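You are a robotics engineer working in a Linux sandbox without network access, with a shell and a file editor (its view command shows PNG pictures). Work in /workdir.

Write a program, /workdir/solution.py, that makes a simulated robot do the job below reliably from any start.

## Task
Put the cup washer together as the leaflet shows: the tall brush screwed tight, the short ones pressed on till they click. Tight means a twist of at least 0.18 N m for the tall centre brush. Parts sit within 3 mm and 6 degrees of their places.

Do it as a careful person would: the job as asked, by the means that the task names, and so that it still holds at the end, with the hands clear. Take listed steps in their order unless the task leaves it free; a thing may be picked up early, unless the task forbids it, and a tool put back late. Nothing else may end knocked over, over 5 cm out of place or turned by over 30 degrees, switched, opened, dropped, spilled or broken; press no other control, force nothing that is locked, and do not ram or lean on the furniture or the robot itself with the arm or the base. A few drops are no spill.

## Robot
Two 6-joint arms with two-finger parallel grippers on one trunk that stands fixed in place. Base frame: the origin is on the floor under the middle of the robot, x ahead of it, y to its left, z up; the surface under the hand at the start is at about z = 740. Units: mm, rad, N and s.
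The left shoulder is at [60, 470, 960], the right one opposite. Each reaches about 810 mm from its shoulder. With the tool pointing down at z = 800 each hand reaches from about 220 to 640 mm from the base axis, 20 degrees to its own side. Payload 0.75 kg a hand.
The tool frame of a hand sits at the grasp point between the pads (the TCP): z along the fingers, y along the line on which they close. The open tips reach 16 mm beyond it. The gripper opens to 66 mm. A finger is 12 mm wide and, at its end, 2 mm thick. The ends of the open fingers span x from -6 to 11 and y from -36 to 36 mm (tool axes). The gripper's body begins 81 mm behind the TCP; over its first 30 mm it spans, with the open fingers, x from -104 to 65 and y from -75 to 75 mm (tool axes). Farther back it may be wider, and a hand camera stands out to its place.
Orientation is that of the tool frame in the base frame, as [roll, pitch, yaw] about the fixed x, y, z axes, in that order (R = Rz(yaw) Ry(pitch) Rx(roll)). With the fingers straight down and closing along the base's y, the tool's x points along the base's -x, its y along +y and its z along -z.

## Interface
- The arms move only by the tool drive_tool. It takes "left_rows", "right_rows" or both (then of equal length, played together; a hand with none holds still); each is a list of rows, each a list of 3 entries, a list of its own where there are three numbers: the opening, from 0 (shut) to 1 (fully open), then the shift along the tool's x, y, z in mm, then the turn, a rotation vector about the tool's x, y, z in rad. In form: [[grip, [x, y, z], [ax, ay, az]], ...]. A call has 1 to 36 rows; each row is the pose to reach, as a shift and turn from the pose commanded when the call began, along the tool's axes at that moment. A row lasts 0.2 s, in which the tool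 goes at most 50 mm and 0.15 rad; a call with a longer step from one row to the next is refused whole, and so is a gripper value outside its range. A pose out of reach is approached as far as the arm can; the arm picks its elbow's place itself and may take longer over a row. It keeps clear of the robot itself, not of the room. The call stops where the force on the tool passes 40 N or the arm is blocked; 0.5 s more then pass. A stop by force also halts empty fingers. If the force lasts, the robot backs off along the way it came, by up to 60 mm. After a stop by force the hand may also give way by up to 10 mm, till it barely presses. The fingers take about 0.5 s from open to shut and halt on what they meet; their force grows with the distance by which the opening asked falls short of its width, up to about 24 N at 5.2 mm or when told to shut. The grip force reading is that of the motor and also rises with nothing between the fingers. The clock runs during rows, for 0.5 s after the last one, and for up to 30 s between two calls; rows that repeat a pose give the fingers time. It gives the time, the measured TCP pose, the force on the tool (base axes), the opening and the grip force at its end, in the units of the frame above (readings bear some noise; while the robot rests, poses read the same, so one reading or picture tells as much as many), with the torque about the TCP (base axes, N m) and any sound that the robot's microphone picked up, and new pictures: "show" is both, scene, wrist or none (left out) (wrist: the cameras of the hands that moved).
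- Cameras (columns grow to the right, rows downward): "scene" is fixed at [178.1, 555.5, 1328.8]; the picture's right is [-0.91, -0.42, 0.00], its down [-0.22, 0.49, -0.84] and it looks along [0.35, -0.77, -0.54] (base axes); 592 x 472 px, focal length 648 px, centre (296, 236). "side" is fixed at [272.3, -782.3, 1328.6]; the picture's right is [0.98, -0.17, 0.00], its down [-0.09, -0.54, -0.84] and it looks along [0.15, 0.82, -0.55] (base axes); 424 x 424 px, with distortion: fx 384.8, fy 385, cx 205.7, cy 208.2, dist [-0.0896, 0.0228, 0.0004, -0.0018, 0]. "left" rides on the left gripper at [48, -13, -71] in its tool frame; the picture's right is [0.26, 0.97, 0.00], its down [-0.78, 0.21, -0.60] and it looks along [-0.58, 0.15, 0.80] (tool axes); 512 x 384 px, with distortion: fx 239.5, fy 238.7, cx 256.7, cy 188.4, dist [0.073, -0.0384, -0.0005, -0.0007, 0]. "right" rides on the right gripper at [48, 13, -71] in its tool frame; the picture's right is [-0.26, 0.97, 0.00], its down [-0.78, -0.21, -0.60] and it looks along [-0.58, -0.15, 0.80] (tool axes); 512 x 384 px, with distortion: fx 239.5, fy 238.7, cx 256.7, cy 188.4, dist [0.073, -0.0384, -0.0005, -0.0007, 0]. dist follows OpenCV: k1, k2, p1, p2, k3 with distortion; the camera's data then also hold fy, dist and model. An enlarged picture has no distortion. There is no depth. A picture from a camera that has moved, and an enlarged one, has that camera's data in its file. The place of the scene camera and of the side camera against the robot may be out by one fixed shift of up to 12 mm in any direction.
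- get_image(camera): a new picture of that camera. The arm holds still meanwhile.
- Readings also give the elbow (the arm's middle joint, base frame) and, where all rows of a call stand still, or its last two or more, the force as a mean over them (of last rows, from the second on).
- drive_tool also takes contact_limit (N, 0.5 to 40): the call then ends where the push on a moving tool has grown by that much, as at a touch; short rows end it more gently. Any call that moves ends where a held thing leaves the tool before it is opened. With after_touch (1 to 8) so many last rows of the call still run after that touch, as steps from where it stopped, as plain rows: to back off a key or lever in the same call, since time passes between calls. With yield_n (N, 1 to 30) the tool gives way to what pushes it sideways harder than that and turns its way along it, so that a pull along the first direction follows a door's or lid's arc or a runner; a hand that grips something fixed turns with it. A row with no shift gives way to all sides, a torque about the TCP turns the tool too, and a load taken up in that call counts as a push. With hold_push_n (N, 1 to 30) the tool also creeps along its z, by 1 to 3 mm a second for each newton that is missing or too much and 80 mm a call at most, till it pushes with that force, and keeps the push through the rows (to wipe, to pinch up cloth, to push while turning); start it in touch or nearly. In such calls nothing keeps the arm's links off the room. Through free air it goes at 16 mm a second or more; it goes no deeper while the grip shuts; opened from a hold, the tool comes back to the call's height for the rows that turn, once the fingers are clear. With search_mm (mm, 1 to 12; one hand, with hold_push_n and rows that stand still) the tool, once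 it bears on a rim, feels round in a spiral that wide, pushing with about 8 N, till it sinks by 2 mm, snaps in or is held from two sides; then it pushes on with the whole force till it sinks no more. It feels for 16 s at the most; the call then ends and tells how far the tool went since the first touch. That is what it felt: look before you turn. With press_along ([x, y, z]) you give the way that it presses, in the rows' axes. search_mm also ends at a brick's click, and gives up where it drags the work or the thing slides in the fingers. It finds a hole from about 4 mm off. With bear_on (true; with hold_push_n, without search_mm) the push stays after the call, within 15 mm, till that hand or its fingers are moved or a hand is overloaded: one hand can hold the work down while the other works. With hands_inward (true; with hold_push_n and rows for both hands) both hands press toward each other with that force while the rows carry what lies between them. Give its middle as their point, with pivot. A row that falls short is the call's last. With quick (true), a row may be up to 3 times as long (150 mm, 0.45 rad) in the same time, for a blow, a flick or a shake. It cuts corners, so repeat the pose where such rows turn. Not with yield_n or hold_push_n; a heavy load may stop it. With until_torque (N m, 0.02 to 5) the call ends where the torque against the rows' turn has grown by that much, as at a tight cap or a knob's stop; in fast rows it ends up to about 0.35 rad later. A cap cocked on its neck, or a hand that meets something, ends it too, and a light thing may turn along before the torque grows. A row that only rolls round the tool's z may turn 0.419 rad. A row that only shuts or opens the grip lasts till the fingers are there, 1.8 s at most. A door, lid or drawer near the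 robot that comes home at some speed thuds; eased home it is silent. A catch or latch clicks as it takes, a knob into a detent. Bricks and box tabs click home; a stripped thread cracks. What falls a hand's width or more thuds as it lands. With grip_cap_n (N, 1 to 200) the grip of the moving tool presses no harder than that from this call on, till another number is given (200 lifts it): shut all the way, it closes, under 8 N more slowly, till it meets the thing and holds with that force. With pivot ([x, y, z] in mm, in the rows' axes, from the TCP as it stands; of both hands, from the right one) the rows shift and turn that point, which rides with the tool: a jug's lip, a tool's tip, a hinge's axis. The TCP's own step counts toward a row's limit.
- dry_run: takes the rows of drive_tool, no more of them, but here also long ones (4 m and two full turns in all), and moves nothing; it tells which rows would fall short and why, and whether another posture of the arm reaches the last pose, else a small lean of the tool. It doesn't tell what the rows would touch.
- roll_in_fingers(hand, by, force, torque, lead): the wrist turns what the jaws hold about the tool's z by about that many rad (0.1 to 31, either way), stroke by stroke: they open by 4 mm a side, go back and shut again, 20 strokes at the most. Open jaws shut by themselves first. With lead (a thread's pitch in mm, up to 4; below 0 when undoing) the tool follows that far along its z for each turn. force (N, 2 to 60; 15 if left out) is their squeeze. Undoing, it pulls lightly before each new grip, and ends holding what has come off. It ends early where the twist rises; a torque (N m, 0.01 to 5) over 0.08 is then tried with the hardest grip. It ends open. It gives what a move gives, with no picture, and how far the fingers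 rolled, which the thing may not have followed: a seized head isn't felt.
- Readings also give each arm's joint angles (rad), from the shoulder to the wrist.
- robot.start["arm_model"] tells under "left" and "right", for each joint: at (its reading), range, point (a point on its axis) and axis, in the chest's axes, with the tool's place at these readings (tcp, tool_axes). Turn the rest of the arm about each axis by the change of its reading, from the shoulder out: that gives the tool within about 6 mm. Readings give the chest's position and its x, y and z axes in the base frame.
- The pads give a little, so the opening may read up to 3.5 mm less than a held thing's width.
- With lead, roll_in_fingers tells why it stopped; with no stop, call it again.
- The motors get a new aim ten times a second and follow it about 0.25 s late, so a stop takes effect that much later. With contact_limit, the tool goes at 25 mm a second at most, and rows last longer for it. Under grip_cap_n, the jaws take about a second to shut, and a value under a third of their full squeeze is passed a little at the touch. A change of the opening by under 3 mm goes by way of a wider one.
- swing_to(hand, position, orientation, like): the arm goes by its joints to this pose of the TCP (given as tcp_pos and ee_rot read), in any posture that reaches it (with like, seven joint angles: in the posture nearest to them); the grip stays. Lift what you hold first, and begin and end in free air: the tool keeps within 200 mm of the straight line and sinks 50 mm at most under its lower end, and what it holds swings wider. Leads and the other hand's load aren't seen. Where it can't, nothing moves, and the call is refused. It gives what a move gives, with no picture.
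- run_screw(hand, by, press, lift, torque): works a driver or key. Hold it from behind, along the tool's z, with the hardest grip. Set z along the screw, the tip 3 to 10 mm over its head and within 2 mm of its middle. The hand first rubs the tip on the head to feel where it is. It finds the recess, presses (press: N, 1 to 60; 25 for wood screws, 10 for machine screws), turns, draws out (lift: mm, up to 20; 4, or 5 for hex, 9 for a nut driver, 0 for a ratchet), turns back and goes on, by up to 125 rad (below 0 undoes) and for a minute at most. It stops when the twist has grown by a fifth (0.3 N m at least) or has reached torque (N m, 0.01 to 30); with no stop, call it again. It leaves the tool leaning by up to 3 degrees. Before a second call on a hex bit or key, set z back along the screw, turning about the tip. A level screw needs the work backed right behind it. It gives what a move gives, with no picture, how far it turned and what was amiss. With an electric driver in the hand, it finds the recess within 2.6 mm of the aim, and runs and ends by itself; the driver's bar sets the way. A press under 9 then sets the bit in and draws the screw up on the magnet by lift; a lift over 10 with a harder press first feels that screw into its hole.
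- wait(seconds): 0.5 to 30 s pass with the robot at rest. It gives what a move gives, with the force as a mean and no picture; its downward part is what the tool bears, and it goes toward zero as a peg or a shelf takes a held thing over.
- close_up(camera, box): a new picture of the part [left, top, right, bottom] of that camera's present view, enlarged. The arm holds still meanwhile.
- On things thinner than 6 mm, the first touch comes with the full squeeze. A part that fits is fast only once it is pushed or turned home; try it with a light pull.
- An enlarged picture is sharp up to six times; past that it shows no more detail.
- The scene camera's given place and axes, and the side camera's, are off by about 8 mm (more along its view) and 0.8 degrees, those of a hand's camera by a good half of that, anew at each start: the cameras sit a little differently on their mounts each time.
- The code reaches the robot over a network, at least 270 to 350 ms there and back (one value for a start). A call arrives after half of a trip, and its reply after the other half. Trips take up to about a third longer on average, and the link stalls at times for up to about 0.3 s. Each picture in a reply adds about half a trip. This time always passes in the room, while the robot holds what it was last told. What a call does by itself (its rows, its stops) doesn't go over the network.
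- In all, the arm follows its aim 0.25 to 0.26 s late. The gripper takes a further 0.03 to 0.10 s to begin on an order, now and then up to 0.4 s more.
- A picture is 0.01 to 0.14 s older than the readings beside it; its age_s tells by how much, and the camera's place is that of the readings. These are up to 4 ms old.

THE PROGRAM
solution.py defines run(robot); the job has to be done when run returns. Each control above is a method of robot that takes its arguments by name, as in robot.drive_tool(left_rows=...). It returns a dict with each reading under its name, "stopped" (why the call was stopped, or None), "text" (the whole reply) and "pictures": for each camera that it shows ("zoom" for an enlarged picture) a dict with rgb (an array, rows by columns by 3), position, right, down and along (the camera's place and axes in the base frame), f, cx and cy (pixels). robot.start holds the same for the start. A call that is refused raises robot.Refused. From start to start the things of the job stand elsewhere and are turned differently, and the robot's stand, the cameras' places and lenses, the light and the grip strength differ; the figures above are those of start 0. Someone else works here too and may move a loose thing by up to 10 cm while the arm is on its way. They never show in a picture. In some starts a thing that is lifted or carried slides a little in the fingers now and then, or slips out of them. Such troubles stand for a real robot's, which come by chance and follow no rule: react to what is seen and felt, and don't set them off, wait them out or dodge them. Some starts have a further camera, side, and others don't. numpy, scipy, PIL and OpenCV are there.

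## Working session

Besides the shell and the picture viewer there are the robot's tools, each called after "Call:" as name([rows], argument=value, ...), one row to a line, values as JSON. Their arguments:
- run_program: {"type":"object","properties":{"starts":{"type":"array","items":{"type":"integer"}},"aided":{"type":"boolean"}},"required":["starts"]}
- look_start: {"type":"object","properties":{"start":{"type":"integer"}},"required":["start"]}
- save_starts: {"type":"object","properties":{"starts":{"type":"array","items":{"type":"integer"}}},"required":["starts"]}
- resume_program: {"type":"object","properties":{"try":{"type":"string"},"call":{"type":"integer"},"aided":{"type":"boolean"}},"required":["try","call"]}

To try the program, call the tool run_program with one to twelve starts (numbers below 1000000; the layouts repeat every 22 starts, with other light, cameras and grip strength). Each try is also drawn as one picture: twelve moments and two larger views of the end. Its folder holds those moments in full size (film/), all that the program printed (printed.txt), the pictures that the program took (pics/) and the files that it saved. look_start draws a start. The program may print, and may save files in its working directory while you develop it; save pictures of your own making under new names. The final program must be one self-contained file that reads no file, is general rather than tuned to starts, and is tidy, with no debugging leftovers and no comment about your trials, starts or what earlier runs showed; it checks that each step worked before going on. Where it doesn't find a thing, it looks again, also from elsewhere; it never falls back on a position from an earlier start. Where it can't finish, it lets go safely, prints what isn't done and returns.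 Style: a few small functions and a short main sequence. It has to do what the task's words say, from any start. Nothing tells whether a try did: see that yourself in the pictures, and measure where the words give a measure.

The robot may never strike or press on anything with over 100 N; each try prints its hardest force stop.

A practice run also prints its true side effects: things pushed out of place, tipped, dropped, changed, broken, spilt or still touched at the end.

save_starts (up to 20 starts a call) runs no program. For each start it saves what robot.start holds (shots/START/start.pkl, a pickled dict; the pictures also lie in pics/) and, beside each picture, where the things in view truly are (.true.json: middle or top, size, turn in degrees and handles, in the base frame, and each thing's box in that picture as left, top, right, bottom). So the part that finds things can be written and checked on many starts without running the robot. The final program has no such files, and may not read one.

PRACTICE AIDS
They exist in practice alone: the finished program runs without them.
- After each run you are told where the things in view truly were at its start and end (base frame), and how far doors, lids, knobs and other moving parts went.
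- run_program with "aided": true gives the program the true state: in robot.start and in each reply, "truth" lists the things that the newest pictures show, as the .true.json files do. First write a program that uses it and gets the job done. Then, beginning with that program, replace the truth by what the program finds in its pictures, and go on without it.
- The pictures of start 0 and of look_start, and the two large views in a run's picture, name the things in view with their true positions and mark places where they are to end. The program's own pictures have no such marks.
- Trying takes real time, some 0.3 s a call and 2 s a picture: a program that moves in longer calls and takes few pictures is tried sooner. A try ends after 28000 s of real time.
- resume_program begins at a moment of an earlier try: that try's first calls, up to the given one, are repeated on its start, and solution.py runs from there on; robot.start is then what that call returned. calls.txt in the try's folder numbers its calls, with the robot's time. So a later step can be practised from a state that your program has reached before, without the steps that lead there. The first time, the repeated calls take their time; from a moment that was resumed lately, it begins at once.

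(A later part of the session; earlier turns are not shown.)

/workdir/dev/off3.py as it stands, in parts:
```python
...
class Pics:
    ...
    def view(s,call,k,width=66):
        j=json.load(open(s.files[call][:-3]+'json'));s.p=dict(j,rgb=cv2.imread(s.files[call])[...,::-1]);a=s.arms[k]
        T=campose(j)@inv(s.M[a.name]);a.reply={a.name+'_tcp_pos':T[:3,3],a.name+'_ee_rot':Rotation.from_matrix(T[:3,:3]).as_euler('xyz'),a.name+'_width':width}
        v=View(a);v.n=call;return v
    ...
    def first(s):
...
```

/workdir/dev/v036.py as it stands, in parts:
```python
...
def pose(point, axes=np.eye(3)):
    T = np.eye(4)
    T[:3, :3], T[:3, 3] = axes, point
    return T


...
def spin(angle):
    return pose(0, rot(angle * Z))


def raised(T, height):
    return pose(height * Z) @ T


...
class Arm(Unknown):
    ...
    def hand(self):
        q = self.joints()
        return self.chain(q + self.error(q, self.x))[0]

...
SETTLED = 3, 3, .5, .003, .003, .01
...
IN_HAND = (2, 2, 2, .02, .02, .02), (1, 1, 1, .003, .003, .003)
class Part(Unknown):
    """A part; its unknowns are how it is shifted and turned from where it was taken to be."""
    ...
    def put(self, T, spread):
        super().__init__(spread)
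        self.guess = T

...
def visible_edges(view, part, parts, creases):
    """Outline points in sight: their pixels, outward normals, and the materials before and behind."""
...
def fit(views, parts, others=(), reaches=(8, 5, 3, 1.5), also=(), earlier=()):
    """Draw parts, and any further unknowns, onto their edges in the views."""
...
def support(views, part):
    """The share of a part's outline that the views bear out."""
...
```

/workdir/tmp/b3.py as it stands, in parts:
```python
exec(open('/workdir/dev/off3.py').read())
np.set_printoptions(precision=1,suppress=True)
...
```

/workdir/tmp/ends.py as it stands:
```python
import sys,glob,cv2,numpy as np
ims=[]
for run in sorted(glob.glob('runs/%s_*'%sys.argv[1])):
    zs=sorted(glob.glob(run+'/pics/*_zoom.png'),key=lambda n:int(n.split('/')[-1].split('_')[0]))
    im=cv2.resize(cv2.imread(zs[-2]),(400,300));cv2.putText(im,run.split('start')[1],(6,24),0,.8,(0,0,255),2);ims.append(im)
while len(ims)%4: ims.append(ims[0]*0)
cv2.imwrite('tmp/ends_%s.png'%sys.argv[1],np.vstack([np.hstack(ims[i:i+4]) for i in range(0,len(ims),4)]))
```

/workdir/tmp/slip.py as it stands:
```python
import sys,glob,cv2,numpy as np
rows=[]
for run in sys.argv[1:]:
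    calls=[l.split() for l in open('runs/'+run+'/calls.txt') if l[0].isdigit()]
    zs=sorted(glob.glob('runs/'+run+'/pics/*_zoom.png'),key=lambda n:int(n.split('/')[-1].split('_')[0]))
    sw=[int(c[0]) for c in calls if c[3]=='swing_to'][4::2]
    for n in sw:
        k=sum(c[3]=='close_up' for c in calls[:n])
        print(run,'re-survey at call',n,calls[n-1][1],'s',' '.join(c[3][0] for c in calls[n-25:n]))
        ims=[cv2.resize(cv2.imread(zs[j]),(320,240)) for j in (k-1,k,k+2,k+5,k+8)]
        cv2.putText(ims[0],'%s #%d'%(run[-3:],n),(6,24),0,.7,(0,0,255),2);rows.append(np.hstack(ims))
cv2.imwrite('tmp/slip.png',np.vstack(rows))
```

```bash
cd /workdir && export OMP_NUM_THREADS=1 OPENBLAS_NUM_THREADS=1 && cat > tmp/c3.py <<'E'
exec(open('/workdir/dev/off3.py').read())
np.set_printoptions(precision=1,suppress=True)
P=Pics('/workdir/runs/036_start1323');V=P.first()
W=[P.view(n,1) for n in (180,183,186)]
foot=Part('foot',pose([345,-65,740.])@spin(np.radians(-91)));fit(W,[foot],[],(10,6,4,2,1.2));print(foot.middle,support(W,foot))
ims=[]
for n in (203,206,216):
    v=P.view(n,1,2.2);h=P.arms[1].hand();print(n,h[:3,3])
    best=None
    pan=Part('pan',raised(foot.T,h[2,3]-740-22),IN_HAND[0]);fit([v],[pan],[foot],(8,6,4,2,1.2));print(' pan',pan.middle,support([v],pan))
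    foot.put(foot.T,SETTLED);px=visible_edges(v,foot,[foot,pan],True)[1]
    fit([v],[foot],[pan],(6,4,2,1.2));print(' foot',foot.middle,support([v],foot),foot in v.edges and v.edges[foot].sought,len(px),len(visible_edges(v,foot,[foot,pan],True)[0]))
    im=(v.rgb[...,::-1]*(.7+.3*v.open[...,None])).astype(np.uint8).copy()
    for p in px: cv2.circle(im,tuple(np.int32(p)),2,(0,0,255),-1)
    for p in visible_edges(v,pan,[foot,pan],True)[1]: cv2.circle(im,tuple(np.int32(p)),1,(0,255,0),-1)
    ims.append(im)
cv2.imwrite('tmp/c3.png',np.hstack(ims))
E
timeout 500 python tmp/c3.py; sed -n 200,220p runs/036_start1323/calls.txt | tr '\n' ';'
```

```text
[343.2 -65.7 759. ] 0.8101973257446868
203 [ 397.8 -121.2  821.6]
 pan [342.5 -65.9 810. ] 0.25185511270827005
 foot [343.8 -64.9 759. ] 0.5448284112015732 8.0 8 5
206 [ 397.5 -121.8  806.8]
 pan [343.9 -66.1 794.5] 0.19156324593683935
 foot [344.6 -65.8 759. ] 0.44996846392459516 14.0 24 36
216 [ 397.9 -121.6  808.3]
 pan [344.4 -65.9 795.8] 0.18376935611550096
 foot [343.6 -65.9 759. ] 0.4412070328512944 15.0 39 34
200 499.4 s drive_tool;201 502.4 s drive_tool;202 505.3 s drive_tool;203 505.6 s close_up;204 508.2 s drive_tool;205 509.9 s drive_tool;206 510.2 s close_up;207 512.2 s drive_tool;208 513.9 s drive_tool;209 515.5 s drive_tool;210 517.3 s drive_tool;211 519.1 s drive_tool;212 521.4 s drive_tool;213 523.4 s drive_tool;214 525.2 s drive_tool;215 527.6 s drive_tool;216 527.9 s close_up;217 530.0 s drive_tool;218 534.2 s drive_tool;219 536.1 s drive_tool;220 538.3 s drive_tool;
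```

View /workdir/tmp/c3.png

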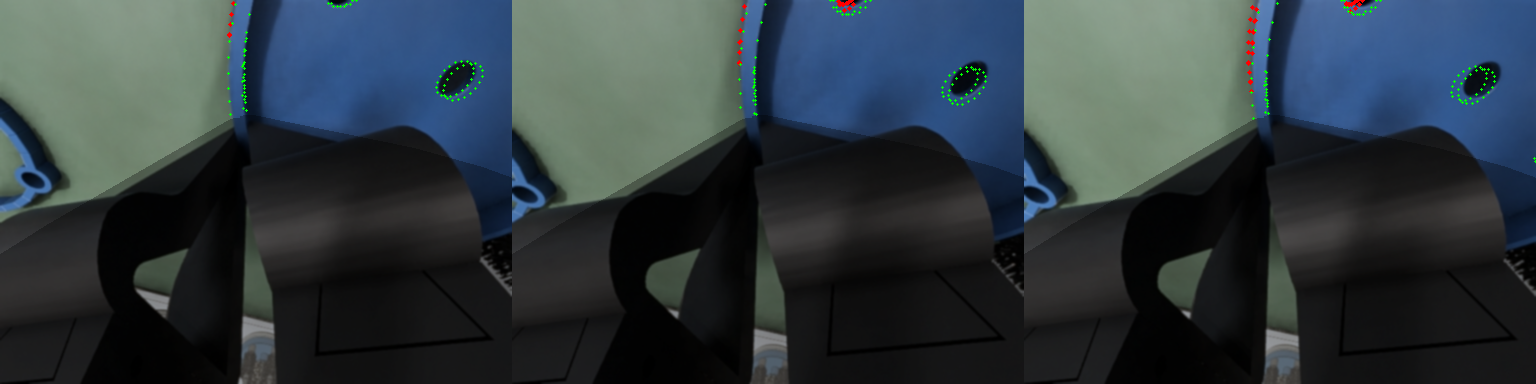

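Call:
run_program(starts=[1321,1324,1326,1330,1332,1334,1335,1337,1339,1340,1543,1553])

```text
start 1321: the program ran to its end; ended at 1340 s after 560 calls; force stops 0; side effects: none; picture: runs/038_start1321/film.png
truly, at the start (base frame, mm): cup washer foot middle [535.0, 35.0, 759.0], turned -90.0 degrees; splash pan middle [380.0, -84.0, 749.0], turned -85.0 degrees; tie ring middle [358.0, 85.0, 746.0], turned -45.0 degrees; tall centre brush middle [449.0, 235.0, 821.0], turned 91.0 degrees; short side brush middle [307.0, 233.0, 806.0], turned 91.0 degrees; short side brush middle [375.0, 234.0, 806.0], turned 91.0 degrees; short side brush middle [523.0, 236.0, 806.0], turned 91.0 degrees; short side brush middle [591.0, 237.0, 806.0], turned 91.0 degrees; noodle box middle [385.0, -250.0, 757.0], turned -2.0 degrees; brush rack middle [449.0, 235.0, 750.0], turned -89.0 degrees; mustard tub middle [535.0, -250.0, 760.0], turned -90.0 degrees; broth pack middle [365.0, -345.0, 772.0], turned -84.0 degrees; kimchi jar middle [500.0, -340.0, 770.0], turned -90.0 degrees; cup washer leaflet middle [740.0, -14.0, 873.0], turned -92.0 degrees
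truly, at the end (base frame, mm): cup washer foot middle [362.0, 96.0, 759.0], turned -92.0 degrees; splash pan middle [362.0, 95.0, 765.0], turned -92.0 degrees; tie ring middle [362.0, 96.0, 862.0], turned -92.0 degrees; tall centre brush middle [362.0, 96.0, 833.0], turned 47.0 degrees; short side brush middle [416.0, 94.0, 818.0], turned 133.0 degrees; short side brush middle [360.0, 42.0, 818.0], turned 21.0 degrees; short side brush middle [308.0, 98.0, 818.0], turned 111.0 degrees; short side brush middle [364.0, 150.0, 818.0], turned 44.0 degrees; brown carton left bottom flap middle [360.0, -490.0, 748.0], turned to 0.0 degrees (shut 90.0, open 0.0); brown carton front bottom flap middle [356.0, -525.0, 742.0], turned to 0.0 degrees (shut 90.0, open 0.0); broth pack middle [365.0, -345.0, 772.0], turned -84.0 degrees; brown carton left wall middle [450.0, -490.0, 748.0], turned to 2.0 degrees (shut 90.0, open 0.0); brown carton middle [450.0, -525.0, 742.0], turned -90.0 degrees; kimchi jar middle [500.0, -340.0, 770.0], turned -90.0 degrees; brown carton left top flap middle [540.0, -490.0, 748.0], turned to 0.0 degrees (shut 90.0, open 0.0); brown carton back bottom flap middle [356.0, -675.0, 751.0], turned to 0.0 degrees (shut 90.0, open 0.0)
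truly, parts that move: brown carton left bottom flap turns from 90 (shut) to 0 (open) degrees: 0 at the start, 0 to 0 on the way, 0 at the end; brown carton front bottom flap turns from 90 (shut) to 0 (open) degrees: 0 at the start, 0 to 0 on the way, 0 at the end; brown carton left wall turns from 90 (shut) to 0 (open) degrees: 2 at the start, 2 to 2 on the way, 2 at the end; brown carton left top flap turns from 90 (shut) to 0 (open) degrees: 0 at the start, 0 to 0 on the way, 0 at the end; brown carton back wall turns from 90 (shut) to 0 (open) degrees: 178 at the start, 178 to 178 on the way, 178 at the end; brown carton back bottom flap turns from 90 (shut) to 0 (open) degrees: 0 at the start, 0 to 0 on the way, 0 at the end; brown carton front top flap turns from 90 (shut) to 0 (open) degrees: 0 at the start, 0 to 0 on the way, 0 at the end; brown carton back top flap turns from 90 (shut) to 0 (open) degrees: 0 at the start, 0 to 0 on the way, 0 at the end
The cup washer is put together.

start 1324: the program ran to its end; ended at 1298 s after 561 calls; force stops 0; side effects: none; picture: runs/038_start1324/film.png
truly, at the start (base frame, mm): cup washer foot middle [535.0, -15.0, 759.0], turned -90.0 degrees; splash pan middle [402.0, -168.0, 749.0], turned -83.0 degrees; tie ring middle [358.0, 35.0, 746.0], turned -45.0 degrees; tall centre brush middle [460.0, 160.0, 821.0], turned 90.0 degrees; short side brush middle [318.0, 160.0, 806.0], turned 90.0 degrees; short side brush middle [381.0, 201.0, 798.0], turned -119.0 degrees; short side brush middle [520.0, 210.0, 798.0], turned 176.0 degrees; short side brush middle [543.0, 136.0, 806.0], turned 85.0 degrees; brush rack middle [460.0, 160.0, 750.0], turned -90.0 degrees; noodle box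 middle [385.0, -300.0, 757.0], turned -2.0 degrees; mustard tub middle [535.0, -300.0, 760.0], turned -90.0 degrees; broth pack middle [365.0, -395.0, 772.0], turned -84.0 degrees; kimchi jar middle [500.0, -390.0, 770.0], turned -90.0 degrees; cup washer leaflet middle [745.0, -22.0, 873.0], turned -89.0 degrees
truly, at the end (base frame, mm): cup washer foot middle [357.0, 35.0, 759.0], turned -92.0 degrees; splash pan middle [357.0, 34.0, 765.0], turned -92.0 degrees; tie ring middle [357.0, 36.0, 862.0], turned -2.0 degrees; tall centre brush middle [357.0, 35.0, 833.0], turned 55.0 degrees; short side brush middle [355.0, -19.0, 818.0], turned 43.0 degrees; short side brush middle [411.0, 33.0, 818.0], turned -99.0 degrees; short side brush middle [303.0, 37.0, 818.0], turned -142.0 degrees; short side brush middle [359.0, 89.0, 818.0], turned 59.0 degrees; broth pack middle [365.0, -395.0, 772.0], turned -84.0 degrees; brown carton left bottom flap middle [360.0, -540.0, 748.0], turned to 0.0 degrees (shut 90.0, open 0.0); brown carton front bottom flap middle [356.0, -575.0, 742.0], turned to 0.0 degrees (shut 90.0, open 0.0); brown carton left wall middle [450.0, -540.0, 748.0], turned to 2.0 degrees (shut 90.0, open 0.0); kimchi jar middle [500.0, -390.0, 770.0], turned -90.0 degrees; brown carton middle [450.0, -575.0, 742.0], turned -90.0 degrees; noodle box middle [385.0, -300.0, 757.0], turned -2.0 degrees; brown carton left top flap middle [540.0, -540.0, 748.0], turned to 0.0 degrees (shut 90.0, open 0.0)
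truly, parts that move: brown carton left bottom flap turns from 90 (shut) to 0 (open) degrees: 0 at the start, 0 to 0 on the way, 0 at the end; brown carton left wall turns from 90 (shut) to 0 (open) degrees: 2 at the start, 2 to 2 on the way, 2 at the end; brown carton front bottom flap turns from 90 (shut) to 0 (open) degrees: 0 at the start, 0 to 0 on the way, 0 at the end; brown carton left top flap turns from 90 (shut) to 0 (open) degrees: 0 at the start, 0 to 0 on the way, 0 at the end
The cup washer is put together.

start 1326: the program ran to its end; ended at 2190 s after 908 calls; force stops 0; side effects: none; picture: runs/038_start1326/film.png
truly, at the start (base frame, mm): cup washer foot middle [540.0, -74.0, 759.0], turned -93.0 degrees; splash pan middle [401.0, -213.0, 749.0], turned -80.0 degrees; tie ring middle [358.0, -15.0, 746.0], turned -45.0 degrees; tall centre brush middle [460.0, 110.0, 821.0], turned 90.0 degrees; short side brush middle [318.0, 110.0, 806.0], turned 90.0 degrees; short side brush middle [383.0, 153.0, 798.0], turned 172.0 degrees; short side brush middle [534.0, 110.0, 806.0], turned 90.0 degrees; short side brush middle [602.0, 110.0, 806.0], turned 90.0 degrees; brush rack middle [460.0, 110.0, 750.0], turned -90.0 degrees; noodle box middle [385.0, -350.0, 757.0], turned -2.0 degrees
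truly, at the end (base frame, mm): cup washer foot middle [351.0, -17.0, 759.0], turned -95.0 degrees; splash pan middle [351.0, -16.0, 765.0], turned -95.0 degrees; tie ring middle [350.0, -16.0, 862.0], turned -5.0 degrees; tall centre brush middle [351.0, -17.0, 833.0], turned 53.0 degrees; short side brush middle [346.0, -70.0, 818.0], turned 107.0 degrees; short side brush middle [405.0, -21.0, 818.0], turned -171.0 degrees; short side brush middle [297.0, -12.0, 818.0], turned 100.0 degrees; short side brush middle [356.0, 37.0, 818.0], turned 78.0 degrees; broth pack middle [365.0, -445.0, 772.0], turned -84.0 degrees; kimchi jar middle [500.0, -440.0, 770.0], turned -90.0 degrees; brown carton left bottom flap middle [360.0, -590.0, 748.0], turned to 0.0 degrees (shut 90.0, open 0.0); noodle box middle [385.0, -350.0, 757.0], turned -2.0 degrees; brown carton left wall middle [450.0, -590.0, 748.0], turned to 2.0 degrees (shut 90.0, open 0.0); brown carton front bottom flap middle [356.0, -625.0, 742.0], turned to 0.0 degrees (shut 90.0, open 0.0); brown carton middle [450.0, -625.0, 742.0], turned -90.0 degrees; brown carton left top flap middle [540.0, -590.0, 748.0], turned to 0.0 degrees (shut 90.0, open 0.0)
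truly, parts that move: brown carton left bottom flap turns from 90 (shut) to 0 (open) degrees: 0 at the start, 0 to 0 on the way, 0 at the end; brown carton left wall turns from 90 (shut) to 0 (open) degrees: 2 at the start, 2 to 2 on the way, 2 at the end; brown carton front bottom flap turns from 90 (shut) to 0 (open) degrees: 0 at the start, 0 to 0 on the way, 0 at the end; brown carton left top flap turns from 90 (shut) to 0 (open) degrees: 0 at the start, 0 to 0 on the way, 0 at the end; brown carton front top flap turns from 90 (shut) to 0 (open) degrees: 0 at the start, 0 to 0 on the way, 0 at the end
Mishap: stopped in row 12 (left hand): the held thing left the tool; the commanded pose is now the measured one
Mishap: stopped in row 12 (left hand): the held thing left the tool; the commanded pose is now the measured one
The cup washer is put together.

start 1330: the program ran to its end; ended at 1368 s after 571 calls; force stops 0; side effects: none; picture: runs/038_start1330/film.png
truly, at the start (base frame, mm): cup washer foot middle [535.0, -115.0, 759.0], turned -90.0 degrees; splash pan middle [330.0, -273.0, 749.0], turned -1.0 degrees; tie ring middle [358.0, -65.0, 746.0], turned -45.0 degrees; tall centre brush middle [460.0, 60.0, 821.0], turned 90.0 degrees; short side brush middle [318.0, 60.0, 806.0], turned 90.0 degrees; short side brush middle [386.0, 60.0, 806.0], turned 90.0 degrees; short side brush middle [531.0, 104.0, 798.0], turned -60.0 degrees; short side brush middle [526.0, 7.0, 798.0], turned -16.0 degrees; brush rack middle [460.0, 60.0, 750.0], turned -90.0 degrees; noodle box middle [385.0, -400.0, 757.0], turned -2.0 degrees; mustard tub middle [535.0, -400.0, 760.0], turned -90.0 degrees; broth pack middle [365.0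, -495.0, 772.0], turned -84.0 degrees; kimchi jar middle [500.0, -490.0, 770.0], turned -90.0 degrees; cup washer leaflet middle [746.0, -152.0, 873.0], turned -91.0 degrees
truly, at the end (base frame, mm): cup washer foot middle [349.0, -65.0, 759.0], turned -91.0 degrees; splash pan middle [349.0, -65.0, 765.0], turned -91.0 degrees; tie ring middle [350.0, -65.0, 862.0], turned 179.0 degrees; tall centre brush middle [349.0, -65.0, 833.0], turned 28.0 degrees; short side brush middle [403.0, -66.0, 818.0], turned 22.0 degrees; short side brush middle [348.0, -119.0, 818.0], turned 89.0 degrees; short side brush middle [295.0, -64.0, 818.0], turned -39.0 degrees; short side brush middle [351.0, -11.0, 818.0], turned -37.0 degrees; broth pack middle [365.0, -495.0, 772.0], turned -84.0 degrees; noodle box middle [385.0, -400.0, 757.0], turned -2.0 degrees; kimchi jar middle [500.0, -490.0, 770.0], turned -90.0 degrees; brown carton left bottom flap middle [360.0, -640.0, 748.0], turned to 0.0 degrees (shut 90.0, open 0.0); brown carton left wall middle [450.0, -640.0, 748.0], turned to 2.0 degrees (shut 90.0, open 0.0); mustard tub middle [535.0, -400.0, 760.0], turned -90.0 degrees; brown carton front bottom flap middle [356.0, -675.0, 742.0], turned to 0.0 degrees (shut 90.0, open 0.0); brown carton middle [450.0, -675.0, 742.0], turned -90.0 degrees
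truly, parts that move: brown carton left bottom flap turns from 90 (shut) to 0 (open) degrees: 0 at the start, 0 to 0 on the way, 0 at the end; brown carton left wall turns from 90 (shut) to 0 (open) degrees: 2 at the start, 2 to 2 on the way, 2 at the end; brown carton front bottom flap turns from 90 (shut) to 0 (open) degrees: 0 at the start, 0 to 0 on the way, 0 at the end; brown carton left top flap turns from 90 (shut) to 0 (open) degrees: 0 at the start, 0 to 0 on the way, 0 at the end; brown carton front top flap turns from 90 (shut) to 0 (open) degrees: 0 at the start, 0 to 0 on the way, 0 at the end
The cup washer is put together.

start 1332: the program ran to its end; ended at 1291 s after 566 calls; force stops 0; side effects: none; picture: runs/038_start1332/film.png
truly, at the start (base frame, mm): cup washer foot middle [535.0, -15.0, 759.0], turned -90.0 degrees; splash pan middle [368.0, -139.0, 749.0], turned -81.0 degrees; tie ring middle [358.0, 35.0, 746.0], turned -45.0 degrees; tall centre brush middle [460.0, 160.0, 821.0], turned 90.0 degrees; short side brush middle [318.0, 160.0, 806.0], turned 90.0 degrees; short side brush middle [386.0, 160.0, 806.0], turned 90.0 degrees; short side brush middle [534.0, 160.0, 806.0], turned 90.0 degrees; short side brush middle [602.0, 160.0, 806.0], turned 90.0 degrees; brush rack middle [460.0, 160.0, 750.0], turned -90.0 degrees; noodle box middle [385.0, -300.0, 757.0], turned -2.0 degrees; mustard tub middle [535.0, -300.0, 760.0], turned -90.0 degrees; broth pack middle [365.0, -395.0, 772.0], turned -84.0 degrees; kimchi jar middle [500.0, -390.0, 770.0], turned -90.0 degrees; cup washer leaflet middle [741.0, -25.0, 873.0], turned -91.0 degrees
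truly, at the end (base frame, mm): cup washer foot middle [352.0, 34.0, 759.0], turned -92.0 degrees; splash pan middle [352.0, 34.0, 765.0], turned -92.0 degrees; tie ring middle [352.0, 34.0, 862.0], turned -1.0 degrees; tall centre brush middle [352.0, 34.0, 833.0], turned 66.0 degrees; short side brush middle [350.0, -19.0, 818.0], turned 43.0 degrees; short side brush middle [406.0, 33.0, 818.0], turned 132.0 degrees; short side brush middle [298.0, 36.0, 818.0], turned 110.0 degrees; short side brush middle [354.0, 88.0, 818.0], turned 43.0 degrees; broth pack middle [365.0, -395.0, 772.0], turned -84.0 degrees; brown carton left bottom flap middle [360.0, -540.0, 748.0], turned to 0.0 degrees (shut 90.0, open 0.0); brown carton left wall middle [450.0, -540.0, 748.0], turned to 2.0 degrees (shut 90.0, open 0.0); brown carton front bottom flap middle [356.0, -575.0, 742.0], turned to 0.0 degrees (shut 90.0, open 0.0); kimchi jar middle [500.0, -390.0, 770.0], turned -90.0 degrees; noodle box middle [385.0, -300.0, 757.0], turned -2.0 degrees; brown carton left top flap middle [540.0, -540.0, 748.0], turned to 0.0 degrees (shut 90.0, open 0.0); brown carton front top flap middle [544.0, -575.0, 742.0], turned to 0.0 degrees (shut 90.0, open 0.0)
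truly, parts that move: brown carton left bottom flap turns from 90 (shut) to 0 (open) degrees: 0 at the start, 0 to 0 on the way, 0 at the end; brown carton left wall turns from 90 (shut) to 0 (open) degrees: 2 at the start, 2 to 2 on the way, 2 at the end; brown carton front bottom flap turns from 90 (shut) to 0 (open) degrees: 0 at the start, 0 to 0 on the way, 0 at the end; brown carton left top flap turns from 90 (shut) to 0 (open) degrees: 0 at the start, 0 to 0 on the way, 0 at the end; brown carton front top flap turns from 90 (shut) to 0 (open) degrees: 0 at the start, 0 to 0 on the way, 0 at the end
The cup washer is put together.

start 1334: the program ran to its end; ended at 1339 s after 570 calls; force stops 0; side effects: none; picture: runs/038_start1334/film.png
truly, at the start (base frame, mm): cup washer foot middle [540.0, 49.0, 759.0], turned -87.0 degrees; splash pan middle [381.0, -98.0, 749.0], turned -80.0 degrees; tie ring middle [358.0, 85.0, 746.0], turned -45.0 degrees; tall centre brush middle [460.0, 210.0, 821.0], turned 90.0 degrees; short side brush middle [318.0, 210.0, 806.0], turned 90.0 degrees; short side brush middle [387.0, 257.0, 798.0], turned -88.0 degrees; short side brush middle [535.0, 233.0, 806.0], turned 117.0 degrees; short side brush middle [602.0, 210.0, 806.0], turned 90.0 degrees; brush rack middle [460.0, 210.0, 750.0], turned -90.0 degrees; noodle box middle [385.0, -250.0, 757.0], turned -2.0 degrees; mustard tub middle [535.0, -250.0, 760.0], turned -90.0 degrees; broth pack middle [365.0, -345.0, 772.0], turned -84.0 degrees; kimchi jar middle [500.0, -340.0, 770.0], turned -90.0 degrees; cup washer leaflet middle [745.0, 15.0, 873.0], turned -90.0 degrees
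truly, at the end (base frame, mm): cup washer foot middle [398.0, 62.0, 759.0], turned -87.0 degrees; splash pan middle [398.0, 62.0, 765.0], turned -177.0 degrees; tie ring middle [399.0, 63.0, 862.0], turned -87.0 degrees; tall centre brush middle [398.0, 62.0, 833.0], turned 34.0 degrees; short side brush middle [400.0, 8.0, 818.0], turned 47.0 degrees; short side brush middle [452.0, 65.0, 818.0], turned 5.0 degrees; short side brush middle [344.0, 60.0, 818.0], turned 142.0 degrees; short side brush middle [396.0, 116.0, 818.0], turned 46.0 degrees; brown carton left bottom flap middle [360.0, -490.0, 748.0], turned to 0.0 degrees (shut 90.0, open 0.0); brown carton front bottom flap middle [356.0, -525.0, 742.0], turned to 0.0 degrees (shut 90.0, open 0.0); brown carton left wall middle [450.0, -490.0, 748.0], turned to 2.0 degrees (shut 90.0, open 0.0); broth pack middle [365.0, -345.0, 772.0], turned -84.0 degrees; brown carton middle [450.0, -525.0, 742.0], turned -90.0 degrees; kimchi jar middle [500.0, -340.0, 770.0], turned -90.0 degrees; brown carton left top flap middle [540.0, -490.0, 748.0], turned to 0.0 degrees (shut 90.0, open 0.0); brown carton back bottom flap middle [356.0, -675.0, 751.0], turned to 0.0 degrees (shut 90.0, open 0.0)
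truly, parts that move: brown carton left bottom flap turns from 90 (shut) to 0 (open) degrees: 0 at the start, 0 to 0 on the way, 0 at the end; brown carton front bottom flap turns from 90 (shut) to 0 (open) degrees: 0 at the start, 0 to 0 on the way, 0 at the end; brown carton left wall turns from 90 (shut) to 0 (open) degrees: 2 at the start, 2 to 2 on the way, 2 at the end; brown carton left top flap turns from 90 (shut) to 0 (open) degrees: 0 at the start, 0 to 0 on the way, 0 at the end; brown carton back bottom flap turns from 90 (shut) to 0 (open) degrees: 0 at the start, 0 to 0 on the way, 0 at the end; brown carton front top flap turns from 90 (shut) to 0 (open) degrees: 0 at the start, 0 to 0 on the way, 0 at the end
The cup washer is put together.

start 1335: the program ran to its end; ended at 1607 s after 664 calls; force stops 0; side effects: none; picture: runs/038_start1335/film.png
truly, at the start (base frame, mm): cup washer foot middle [545.0, -80.0, 759.0], turned -89.0 degrees; splash pan middle [374.0, -201.0, 749.0], turned -84.0 degrees; tie ring middle [358.0, -15.0, 746.0], turned -45.0 degrees; tall centre brush middle [460.0, 110.0, 821.0], turned 90.0 degrees; short side brush middle [276.0, 142.0, 798.0], turned -21.0 degrees; short side brush middle [386.0, 110.0, 806.0], turned 90.0 degrees; short side brush middle [534.0, 110.0, 806.0], turned 90.0 degrees; short side brush middle [602.0, 110.0, 806.0], turned 90.0 degrees; brush rack middle [460.0, 110.0, 750.0], turned -90.0 degrees; noodle box middle [385.0, -350.0, 757.0], turned -2.0 degrees; mustard tub middle [535.0, -350.0, 760.0], turned -90.0 degrees; broth pack middle [365.0, -445.0, 772.0], turned -84.0 degrees; kimchi jar middle [500.0, -440.0, 770.0], turned -90.0 degrees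; cup washer leaflet middle [745.0, -85.0, 873.0], turned -90.0 degrees
truly, at the end (base frame, mm): cup washer foot middle [349.0, -13.0, 759.0], turned -88.0 degrees; splash pan middle [349.0, -13.0, 765.0], turned -88.0 degrees; tie ring middle [348.0, -14.0, 862.0], turned -178.0 degrees; tall centre brush middle [349.0, -13.0, 833.0], turned 51.0 degrees; short side brush middle [295.0, -15.0, 818.0], turned -19.0 degrees; short side brush middle [350.0, -67.0, 818.0], turned 47.0 degrees; short side brush middle [403.0, -12.0, 818.0], turned 93.0 degrees; short side brush middle [347.0, 41.0, 818.0], turned 70.0 degrees; broth pack middle [365.0, -445.0, 772.0], turned -84.0 degrees; brown carton left bottom flap middle [360.0, -590.0, 748.0], turned to 0.0 degrees (shut 90.0, open 0.0); kimchi jar middle [500.0, -440.0, 770.0], turned -90.0 degrees; noodle box middle [385.0, -350.0, 757.0], turned -2.0 degrees; brown carton left wall middle [450.0, -590.0, 748.0], turned to 2.0 degrees (shut 90.0, open 0.0); brown carton front bottom flap middle [356.0, -625.0, 742.0], turned to 0.0 degrees (shut 90.0, open 0.0); brown carton middle [450.0, -625.0, 742.0], turned -90.0 degrees; brown carton left top flap middle [540.0, -590.0, 748.0], turned to 0.0 degrees (shut 90.0, open 0.0)
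truly, parts that move: brown carton left bottom flap turns from 90 (shut) to 0 (open) degrees: 0 at the start, 0 to 0 on the way, 0 at the end; brown carton left wall turns from 90 (shut) to 0 (open) degrees: 2 at the start, 2 to 2 on the way, 2 at the end; brown carton front bottom flap turns from 90 (shut) to 0 (open) degrees: 0 at the start, 0 to 0 on the way, 0 at the end; brown carton left top flap turns from 90 (shut) to 0 (open) degrees: 0 at the start, 0 to 0 on the way, 0 at the end
Mishap: the foot is not where it should be
The cup washer is put together.

start 1337: the program ran to its end; ended at 1590 s after 676 calls; force stops 0; side effects: none; picture: runs/038_start1337/film.png
truly, at the start (base frame, mm): cup washer foot middle [535.0, 35.0, 759.0], turned -90.0 degrees; splash pan middle [384.0, -90.0, 749.0], turned -86.0 degrees; tie ring middle [358.0, 85.0, 746.0], turned -45.0 degrees; tall centre brush middle [460.0, 210.0, 821.0], turned 90.0 degrees; short side brush middle [318.0, 210.0, 806.0], turned 90.0 degrees; short side brush middle [386.0, 210.0, 806.0], turned 90.0 degrees; short side brush middle [538.0, 167.0, 798.0], turned 0.0 degrees; short side brush middle [598.0, 189.0, 806.0], turned -95.0 degrees; brush rack middle [460.0, 210.0, 750.0], turned -90.0 degrees; noodle box middle [385.0, -250.0, 757.0], turned -2.0 degrees; broth pack middle [365.0, -345.0, 772.0], turned -84.0 degrees; mustard tub middle [535.0, -250.0, 760.0], turned -90.0 degrees
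truly, at the end (base frame, mm): cup washer foot middle [372.0, 84.0, 759.0], turned -92.0 degrees; splash pan middle [373.0, 84.0, 765.0], turned -92.0 degrees; tie ring middle [373.0, 84.0, 862.0], turned -2.0 degrees; tall centre brush middle [372.0, 84.0, 833.0], turned 21.0 degrees; short side brush middle [426.0, 81.0, 818.0], turned 133.0 degrees; short side brush middle [370.0, 30.0, 818.0], turned 42.0 degrees; short side brush middle [318.0, 86.0, 818.0], turned 66.0 degrees; short side brush middle [374.0, 138.0, 818.0], turned -121.0 degrees; brown carton left bottom flap middle [360.0, -490.0, 748.0], turned to 0.0 degrees (shut 90.0, open 0.0); brown carton front bottom flap middle [356.0, -525.0, 742.0], turned to 0.0 degrees (shut 90.0, open 0.0); broth pack middle [365.0, -345.0, 772.0], turned -84.0 degrees; brown carton left wall middle [450.0, -490.0, 748.0], turned to 2.0 degrees (shut 90.0, open 0.0); brown carton middle [450.0, -525.0, 742.0], turned -90.0 degrees; kimchi jar middle [500.0, -340.0, 770.0], turned -90.0 degrees; brown carton back bottom flap middle [356.0, -675.0, 751.0], turned to 0.0 degrees (shut 90.0, open 0.0); brown carton left top flap middle [540.0, -490.0, 748.0], turned to 0.0 degrees (shut 90.0, open 0.0)
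truly, parts that move: brown carton left bottom flap turns from 90 (shut) to 0 (open) degrees: 0 at the start, 0 to 0 on the way, 0 at the end; brown carton front bottom flap turns from 90 (shut) to 0 (open) degrees: 0 at the start, 0 to 0 on the way, 0 at the end; brown carton left wall turns from 90 (shut) to 0 (open) degrees: 2 at the start, 2 to 2 on the way, 2 at the end; brown carton left top flap turns from 90 (shut) to 0 (open) degrees: 0 at the start, 0 to 0 on the way, 0 at the end; brown carton back bottom flap turns from 90 (shut) to 0 (open) degrees: 0 at the start, 0 to 0 on the way, 0 at the end; brown carton front top flap turns from 90 (shut) to 0 (open) degrees: 0 at the start, 0 to 0 on the way, 0 at the end; brown carton back top flap turns from 90 (shut) to 0 (open) degrees: 0 at the start, 0 to 0 on the way, 0 at the end
Mishap: the splash pan is not where it should be
The cup washer is put together.

start 1339: the program ran to its end; ended at 1324 s after 573 calls; force stops 0; side effects: none; picture: runs/038_start1339/film.png
truly, at the start (base frame, mm): cup washer foot middle [535.0, -15.0, 759.0], turned -90.0 degrees; splash pan middle [383.0, -149.0, 749.0], turned -74.0 degrees; tie ring middle [358.0, 35.0, 746.0], turned -45.0 degrees; tall centre brush middle [460.0, 160.0, 821.0], turned 90.0 degrees; short side brush middle [302.0, 168.0, 806.0], turned -36.0 degrees; short side brush middle [386.0, 160.0, 806.0], turned 90.0 degrees; short side brush middle [534.0, 160.0, 806.0], turned 90.0 degrees; short side brush middle [595.0, 185.0, 806.0], turned 53.0 degrees; noodle box middle [385.0, -300.0, 757.0], turned -2.0 degrees; brush rack middle [460.0, 160.0, 750.0], turned -90.0 degrees; mustard tub middle [535.0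, -300.0, 760.0], turned -90.0 degrees; broth pack middle [365.0, -395.0, 772.0], turned -84.0 degrees; kimchi jar middle [500.0, -390.0, 770.0], turned -90.0 degrees; cup washer leaflet middle [745.0, -43.0, 873.0], turned -90.0 degrees
truly, at the end (base frame, mm): cup washer foot middle [355.0, 31.0, 759.0], turned -91.0 degrees; splash pan middle [356.0, 31.0, 765.0], turned 179.0 degrees; tie ring middle [354.0, 31.0, 862.0], turned 0.0 degrees; tall centre brush middle [355.0, 31.0, 833.0], turned 46.0 degrees; short side brush middle [355.0, -23.0, 818.0], turned -82.0 degrees; short side brush middle [409.0, 30.0, 818.0], turned 134.0 degrees; short side brush middle [301.0, 31.0, 818.0], turned 112.0 degrees; short side brush middle [356.0, 85.0, 818.0], turned 7.0 degrees; broth pack middle [365.0, -395.0, 772.0], turned -84.0 degrees; brown carton left bottom flap middle [360.0, -540.0, 748.0], turned to 0.0 degrees (shut 90.0, open 0.0); brown carton left wall middle [450.0, -540.0, 748.0], turned to 2.0 degrees (shut 90.0, open 0.0); brown carton front bottom flap middle [356.0, -575.0, 742.0], turned to 0.0 degrees (shut 90.0, open 0.0); kimchi jar middle [500.0, -390.0, 770.0], turned -90.0 degrees; brown carton middle [450.0, -575.0, 742.0], turned -90.0 degrees; brown carton left top flap middle [540.0, -540.0, 748.0], turned to 0.0 degrees (shut 90.0, open 0.0); noodle box middle [385.0, -300.0, 757.0], turned -2.0 degrees
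truly, parts that move: brown carton left bottom flap turns from 90 (shut) to 0 (open) degrees: 0 at the start, 0 to 0 on the way, 0 at the end; brown carton left wall turns from 90 (shut) to 0 (open) degrees: 2 at the start, 2 to 2 on the way, 2 at the end; brown carton front bottom flap turns from 90 (shut) to 0 (open) degrees: 0 at the start, 0 to 0 on the way, 0 at the end; brown carton left top flap turns from 90 (shut) to 0 (open) degrees: 0 at the start, 0 to 0 on the way, 0 at the end
The cup washer is put together.

start 1340: the program ran to its end; ended at 1292 s after 569 calls; force stops 0; side effects: none; picture: runs/038_start1340/film.png
truly, at the start (base frame, mm): cup washer foot middle [535.0, -115.0, 759.0], turned -90.0 degrees; splash pan middle [377.0, -258.0, 749.0], turned -77.0 degrees; tie ring middle [358.0, -65.0, 746.0], turned -45.0 degrees; tall centre brush middle [460.0, 60.0, 821.0], turned 90.0 degrees; short side brush middle [276.0, 70.0, 798.0], turned -41.0 degrees; short side brush middle [386.0, 60.0, 806.0], turned 90.0 degrees; short side brush middle [534.0, 60.0, 806.0], turned 90.0 degrees; short side brush middle [602.0, 60.0, 806.0], turned 90.0 degrees; brush rack middle [460.0, 60.0, 750.0], turned -90.0 degrees; noodle box middle [385.0, -400.0, 757.0], turned -2.0 degrees; mustard tub middle [535.0, -400.0, 760.0], turned -90.0 degrees
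truly, at the end (base frame, mm): cup washer foot middle [344.0, -65.0, 759.0], turned -92.0 degrees; splash pan middle [344.0, -65.0, 765.0], turned 178.0 degrees; tie ring middle [344.0, -65.0, 862.0], turned 177.0 degrees; tall centre brush middle [344.0, -65.0, 833.0], turned 44.0 degrees; short side brush middle [398.0, -67.0, 818.0], turned -177.0 degrees; short side brush middle [342.0, -119.0, 818.0], turned 88.0 degrees; short side brush middle [290.0, -63.0, 818.0], turned 117.0 degrees; short side brush middle [346.0, -11.0, 818.0], turned 50.0 degrees; broth pack middle [365.0, -495.0, 772.0], turned -84.0 degrees; noodle box middle [385.0, -400.0, 757.0], turned -2.0 degrees; kimchi jar middle [500.0, -490.0, 770.0], turned -90.0 degrees; brown carton left bottom flap middle [360.0, -640.0, 748.0], turned to 0.0 degrees (shut 90.0, open 0.0); brown carton left wall middle [450.0, -640.0, 748.0], turned to 2.0 degrees (shut 90.0, open 0.0); mustard tub middle [535.0, -400.0, 760.0], turned -90.0 degrees; brown carton front bottom flap middle [356.0, -675.0, 742.0], turned to 0.0 degrees (shut 90.0, open 0.0); brown carton middle [450.0, -675.0, 742.0], turned -90.0 degrees
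truly, parts that move: brown carton left bottom flap turns from 90 (shut) to 0 (open) degrees: 0 at the start, 0 to 0 on the way, 0 at the end; brown carton left wall turns from 90 (shut) to 0 (open) degrees: 2 at the start, 2 to 2 on the way, 2 at the end; brown carton front bottom flap turns from 90 (shut) to 0 (open) degrees: 0 at the start, 0 to 0 on the way, 0 at the end; brown carton left top flap turns from 90 (shut) to 0 (open) degrees: 0 at the start, 0 to 0 on the way, 0 at the end; brown carton front top flap turns from 90 (shut) to 0 (open) degrees: 0 at the start, 0 to 0 on the way, 0 at the end
The cup washer is put together.

start 1543: the program ran to its end; ended at 1622 s after 692 calls; force stops 0; side effects: none; picture: runs/038_start1543/film.png
truly, at the start (base frame, mm): cup washer foot middle [535.0, -115.0, 759.0], turned -90.0 degrees; splash pan middle [363.0, -245.0, 749.0], turned -79.0 degrees; tie ring middle [358.0, -65.0, 746.0], turned -45.0 degrees; tall centre brush middle [460.0, 60.0, 821.0], turned 90.0 degrees; short side brush middle [288.0, 106.0, 798.0], turned -157.0 degrees; short side brush middle [386.0, 60.0, 806.0], turned 90.0 degrees; short side brush middle [537.0, 40.0, 806.0], turned -122.0 degrees; short side brush middle [592.0, 105.0, 798.0], turned -23.0 degrees; noodle box middle [385.0, -400.0, 757.0], turned -2.0 degrees; mustard tub middle [535.0, -400.0, 760.0], turned -90.0 degrees; broth pack middle [365.0, -495.0, 772.0], turned -84.0 degrees; kimchi jar middle [500.0, -490.0, 770.0], turned -90.0 degrees; cup washer leaflet middle [744.0, -111.0, 873.0], turned -90.0 degrees; brush rack middle [460.0, 60.0, 750.0], turned -90.0 degrees
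truly, at the end (base frame, mm): cup washer foot middle [346.0, -65.0, 759.0], turned -93.0 degrees; splash pan middle [346.0, -65.0, 765.0], turned 176.0 degrees; tie ring middle [346.0, -66.0, 862.0], turned 87.0 degrees; tall centre brush middle [346.0, -65.0, 833.0], turned 41.0 degrees; short side brush middle [343.0, -119.0, 818.0], turned 165.0 degrees; short side brush middle [400.0, -68.0, 818.0], turned 19.0 degrees; short side brush middle [292.0, -62.0, 818.0], turned -81.0 degrees; short side brush middle [349.0, -11.0, 818.0], turned -74.0 degrees; broth pack middle [365.0, -495.0, 772.0], turned -84.0 degrees; noodle box middle [385.0, -400.0, 757.0], turned -2.0 degrees; kimchi jar middle [500.0, -490.0, 770.0], turned -90.0 degrees; brown carton left bottom flap middle [360.0, -640.0, 748.0], turned to 0.0 degrees (shut 90.0, open 0.0); mustard tub middle [535.0, -400.0, 760.0], turned -90.0 degrees; brown carton left wall middle [450.0, -640.0, 748.0], turned to 2.0 degrees (shut 90.0, open 0.0); brown carton front bottom flap middle [356.0, -675.0, 742.0], turned to 0.0 degrees (shut 90.0, open 0.0); brown carton middle [450.0, -675.0, 742.0], turned -90.0 degrees
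truly, parts that move: brown carton left bottom flap turns from 90 (shut) to 0 (open) degrees: 0 at the start, 0 to 0 on the way, 0 at the end; brown carton left wall turns from 90 (shut) to 0 (open) degrees: 2 at the start, 2 to 2 on the way, 2 at the end; brown carton front bottom flap turns from 90 (shut) to 0 (open) degrees: 0 at the start, 0 to 0 on the way, 0 at the end; brown carton left top flap turns from 90 (shut) to 0 (open) degrees: 0 at the start, 0 to 0 on the way, 0 at the end; brown carton front top flap turns from 90 (shut) to 0 (open) degrees: 0 at the start, 0 to 0 on the way, 0 at the end
Mishap: the splash pan is not in the fingers
Mishap: stopped in row 1 (right hand): the held thing left the tool; the commanded pose is now the measured one
The cup washer is put together.

start 1553: the program ran to its end; ended at 1262 s after 559 calls; force stops 0; side effects: none; picture: runs/038_start1553/film.png
truly, at the start (base frame, mm): cup washer foot middle [472.0, -93.0, 759.0], turned -80.0 degrees; splash pan middle [325.0, -190.0, 749.0], turned -78.0 degrees; tie ring middle [273.0, 14.0, 746.0], turned -91.0 degrees; tall centre brush middle [398.0, 127.0, 821.0], turned 89.0 degrees; short side brush middle [275.0, 152.0, 806.0], turned -57.0 degrees; short side brush middle [324.0, 128.0, 806.0], turned 89.0 degrees; short side brush middle [542.0, 60.0, 798.0], turned 130.0 degrees; short side brush middle [540.0, 125.0, 806.0], turned 89.0 degrees; brush rack middle [398.0, 127.0, 750.0], turned -91.0 degrees; noodle box middle [335.0, -350.0, 757.0], turned -2.0 degrees; mustard tub middle [485.0, -350.0, 760.0], turned -90.0 degrees; broth pack middle [315.0, -445.0, 772.0], turned -84.0 degrees; kimchi jar middle [450.0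, -440.0, 770.0], turned -90.0 degrees; cup washer leaflet middle [690.0, -113.0, 873.0], turned -90.0 degrees
truly, at the end (base frame, mm): cup washer foot middle [327.0, 2.0, 759.0], turned -75.0 degrees; splash pan middle [327.0, 3.0, 765.0], turned -165.0 degrees; tie ring middle [327.0, 1.0, 862.0], turned -165.0 degrees; tall centre brush middle [327.0, 2.0, 833.0], turned 60.0 degrees; short side brush middle [341.0, -50.0, 818.0], turned -64.0 degrees; short side brush middle [379.0, 16.0, 818.0], turned 127.0 degrees; short side brush middle [313.0, 54.0, 818.0], turned 122.0 degrees; short side brush middle [274.0, -12.0, 818.0], turned 126.0 degrees; broth pack middle [315.0, -445.0, 772.0], turned -84.0 degrees; kimchi jar middle [450.0, -440.0, 770.0], turned -90.0 degrees; brown carton left wall middle [400.0, -590.0, 748.0], turned to 2.0 degrees (shut 90.0, open 0.0); brown carton left bottom flap middle [310.0, -590.0, 748.0], turned to 0.0 degrees (shut 90.0, open 0.0); noodle box middle [335.0, -350.0, 757.0], turned -2.0 degrees; brown carton middle [400.0, -625.0, 742.0], turned -90.0 degrees; brown carton front bottom flap middle [306.0, -625.0, 742.0], turned to 0.0 degrees (shut 90.0, open 0.0); brown carton left top flap middle [490.0, -590.0, 748.0], turned to 0.0 degrees (shut 90.0, open 0.0)
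truly, parts that move: brown carton left wall turns from 90 (shut) to 0 (open) degrees: 2 at the start, 2 to 2 on the way, 2 at the end; brown carton left bottom flap turns from 90 (shut) to 0 (open) degrees: 0 at the start, 0 to 0 on the way, 0 at the end; brown carton front bottom flap turns from 90 (shut) to 0 (open) degrees: 0 at the start, 0 to 0 on the way, 0 at the end; brown carton left top flap turns from 90 (shut) to 0 (open) degrees: 0 at the start, 0 to 0 on the way, 0 at the end; brown carton front top flap turns from 90 (shut) to 0 (open) degrees: 0 at the start, 0 to 0 on the way, 0 at the end
The cup washer is put together.
```

```bash
cd /workdir; python tmp/ends.py 038; python tmp/slip.py 038_start1326 038_start1543 038_start1335 038_start1337; cmp solution.py dev/v036.py && echo same; grep -n "#" solution.py | cut -c1-150
```

```text
038_start1326 re-survey at call 242 593.3 s d c d d c d d d d d d c d c d d d d d d d d d d s
038_start1326 re-survey at call 623 1486.6 s d d c d d d d c d c d d d d d d d d d d d d d d s
038_start1543 re-survey at call 206 507.8 s c d d c d d d d c d c d d d d d d d d d d d d d s
038_start1335 re-survey at call 144 379.3 s d d d d d c d d c d d c d d d d c d d d d d d d s
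038_start1337 re-survey at call 193 482.9 s d d d d d c d d c d d c d d d d c d d d d d d d s
same
21:# ---------------------------------------------------------------- geometry
66:# -------------------------------------------------------------------- arms
70:STIFFNESS = np.array([100, 300, 400, 60, 110, 14])  # N m per rad
259:# ------------------------------------------------------------------- parts
267:# Each part is a set of upright tubes: x, y, inner radius, outer radius, bottom, top, material.
280:# How far a part may be from where it is first taken to be: along and about its x, y and z.
396:# ---------------------------------------------------------------- pictures
398:# How far (mm) edges are sought in the successive rounds of a fit.
585:# ----------------------------------------------------------- finding things
759:# ---------------------------------------------------------- handling things
761:# Where the fingers take a part: from its axis, their tips' height on it, its width there, their opening.
769:# Points on the table that each arm looks at (y toward its own side), and the tool's swerve, tilt and roll.
776:PADS = np.array([3, 0, 7])  # the middle of the fingers' ends, in the tool frame
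1020:# ------------------------------------------------------------------ the job
1022:# How far above its seat each part first meets its pins or tips.
1120:    cell.refit(views, [washer], least=.15 if part.kind == "pan" else .22)  # the pan may hide all of the foot
```

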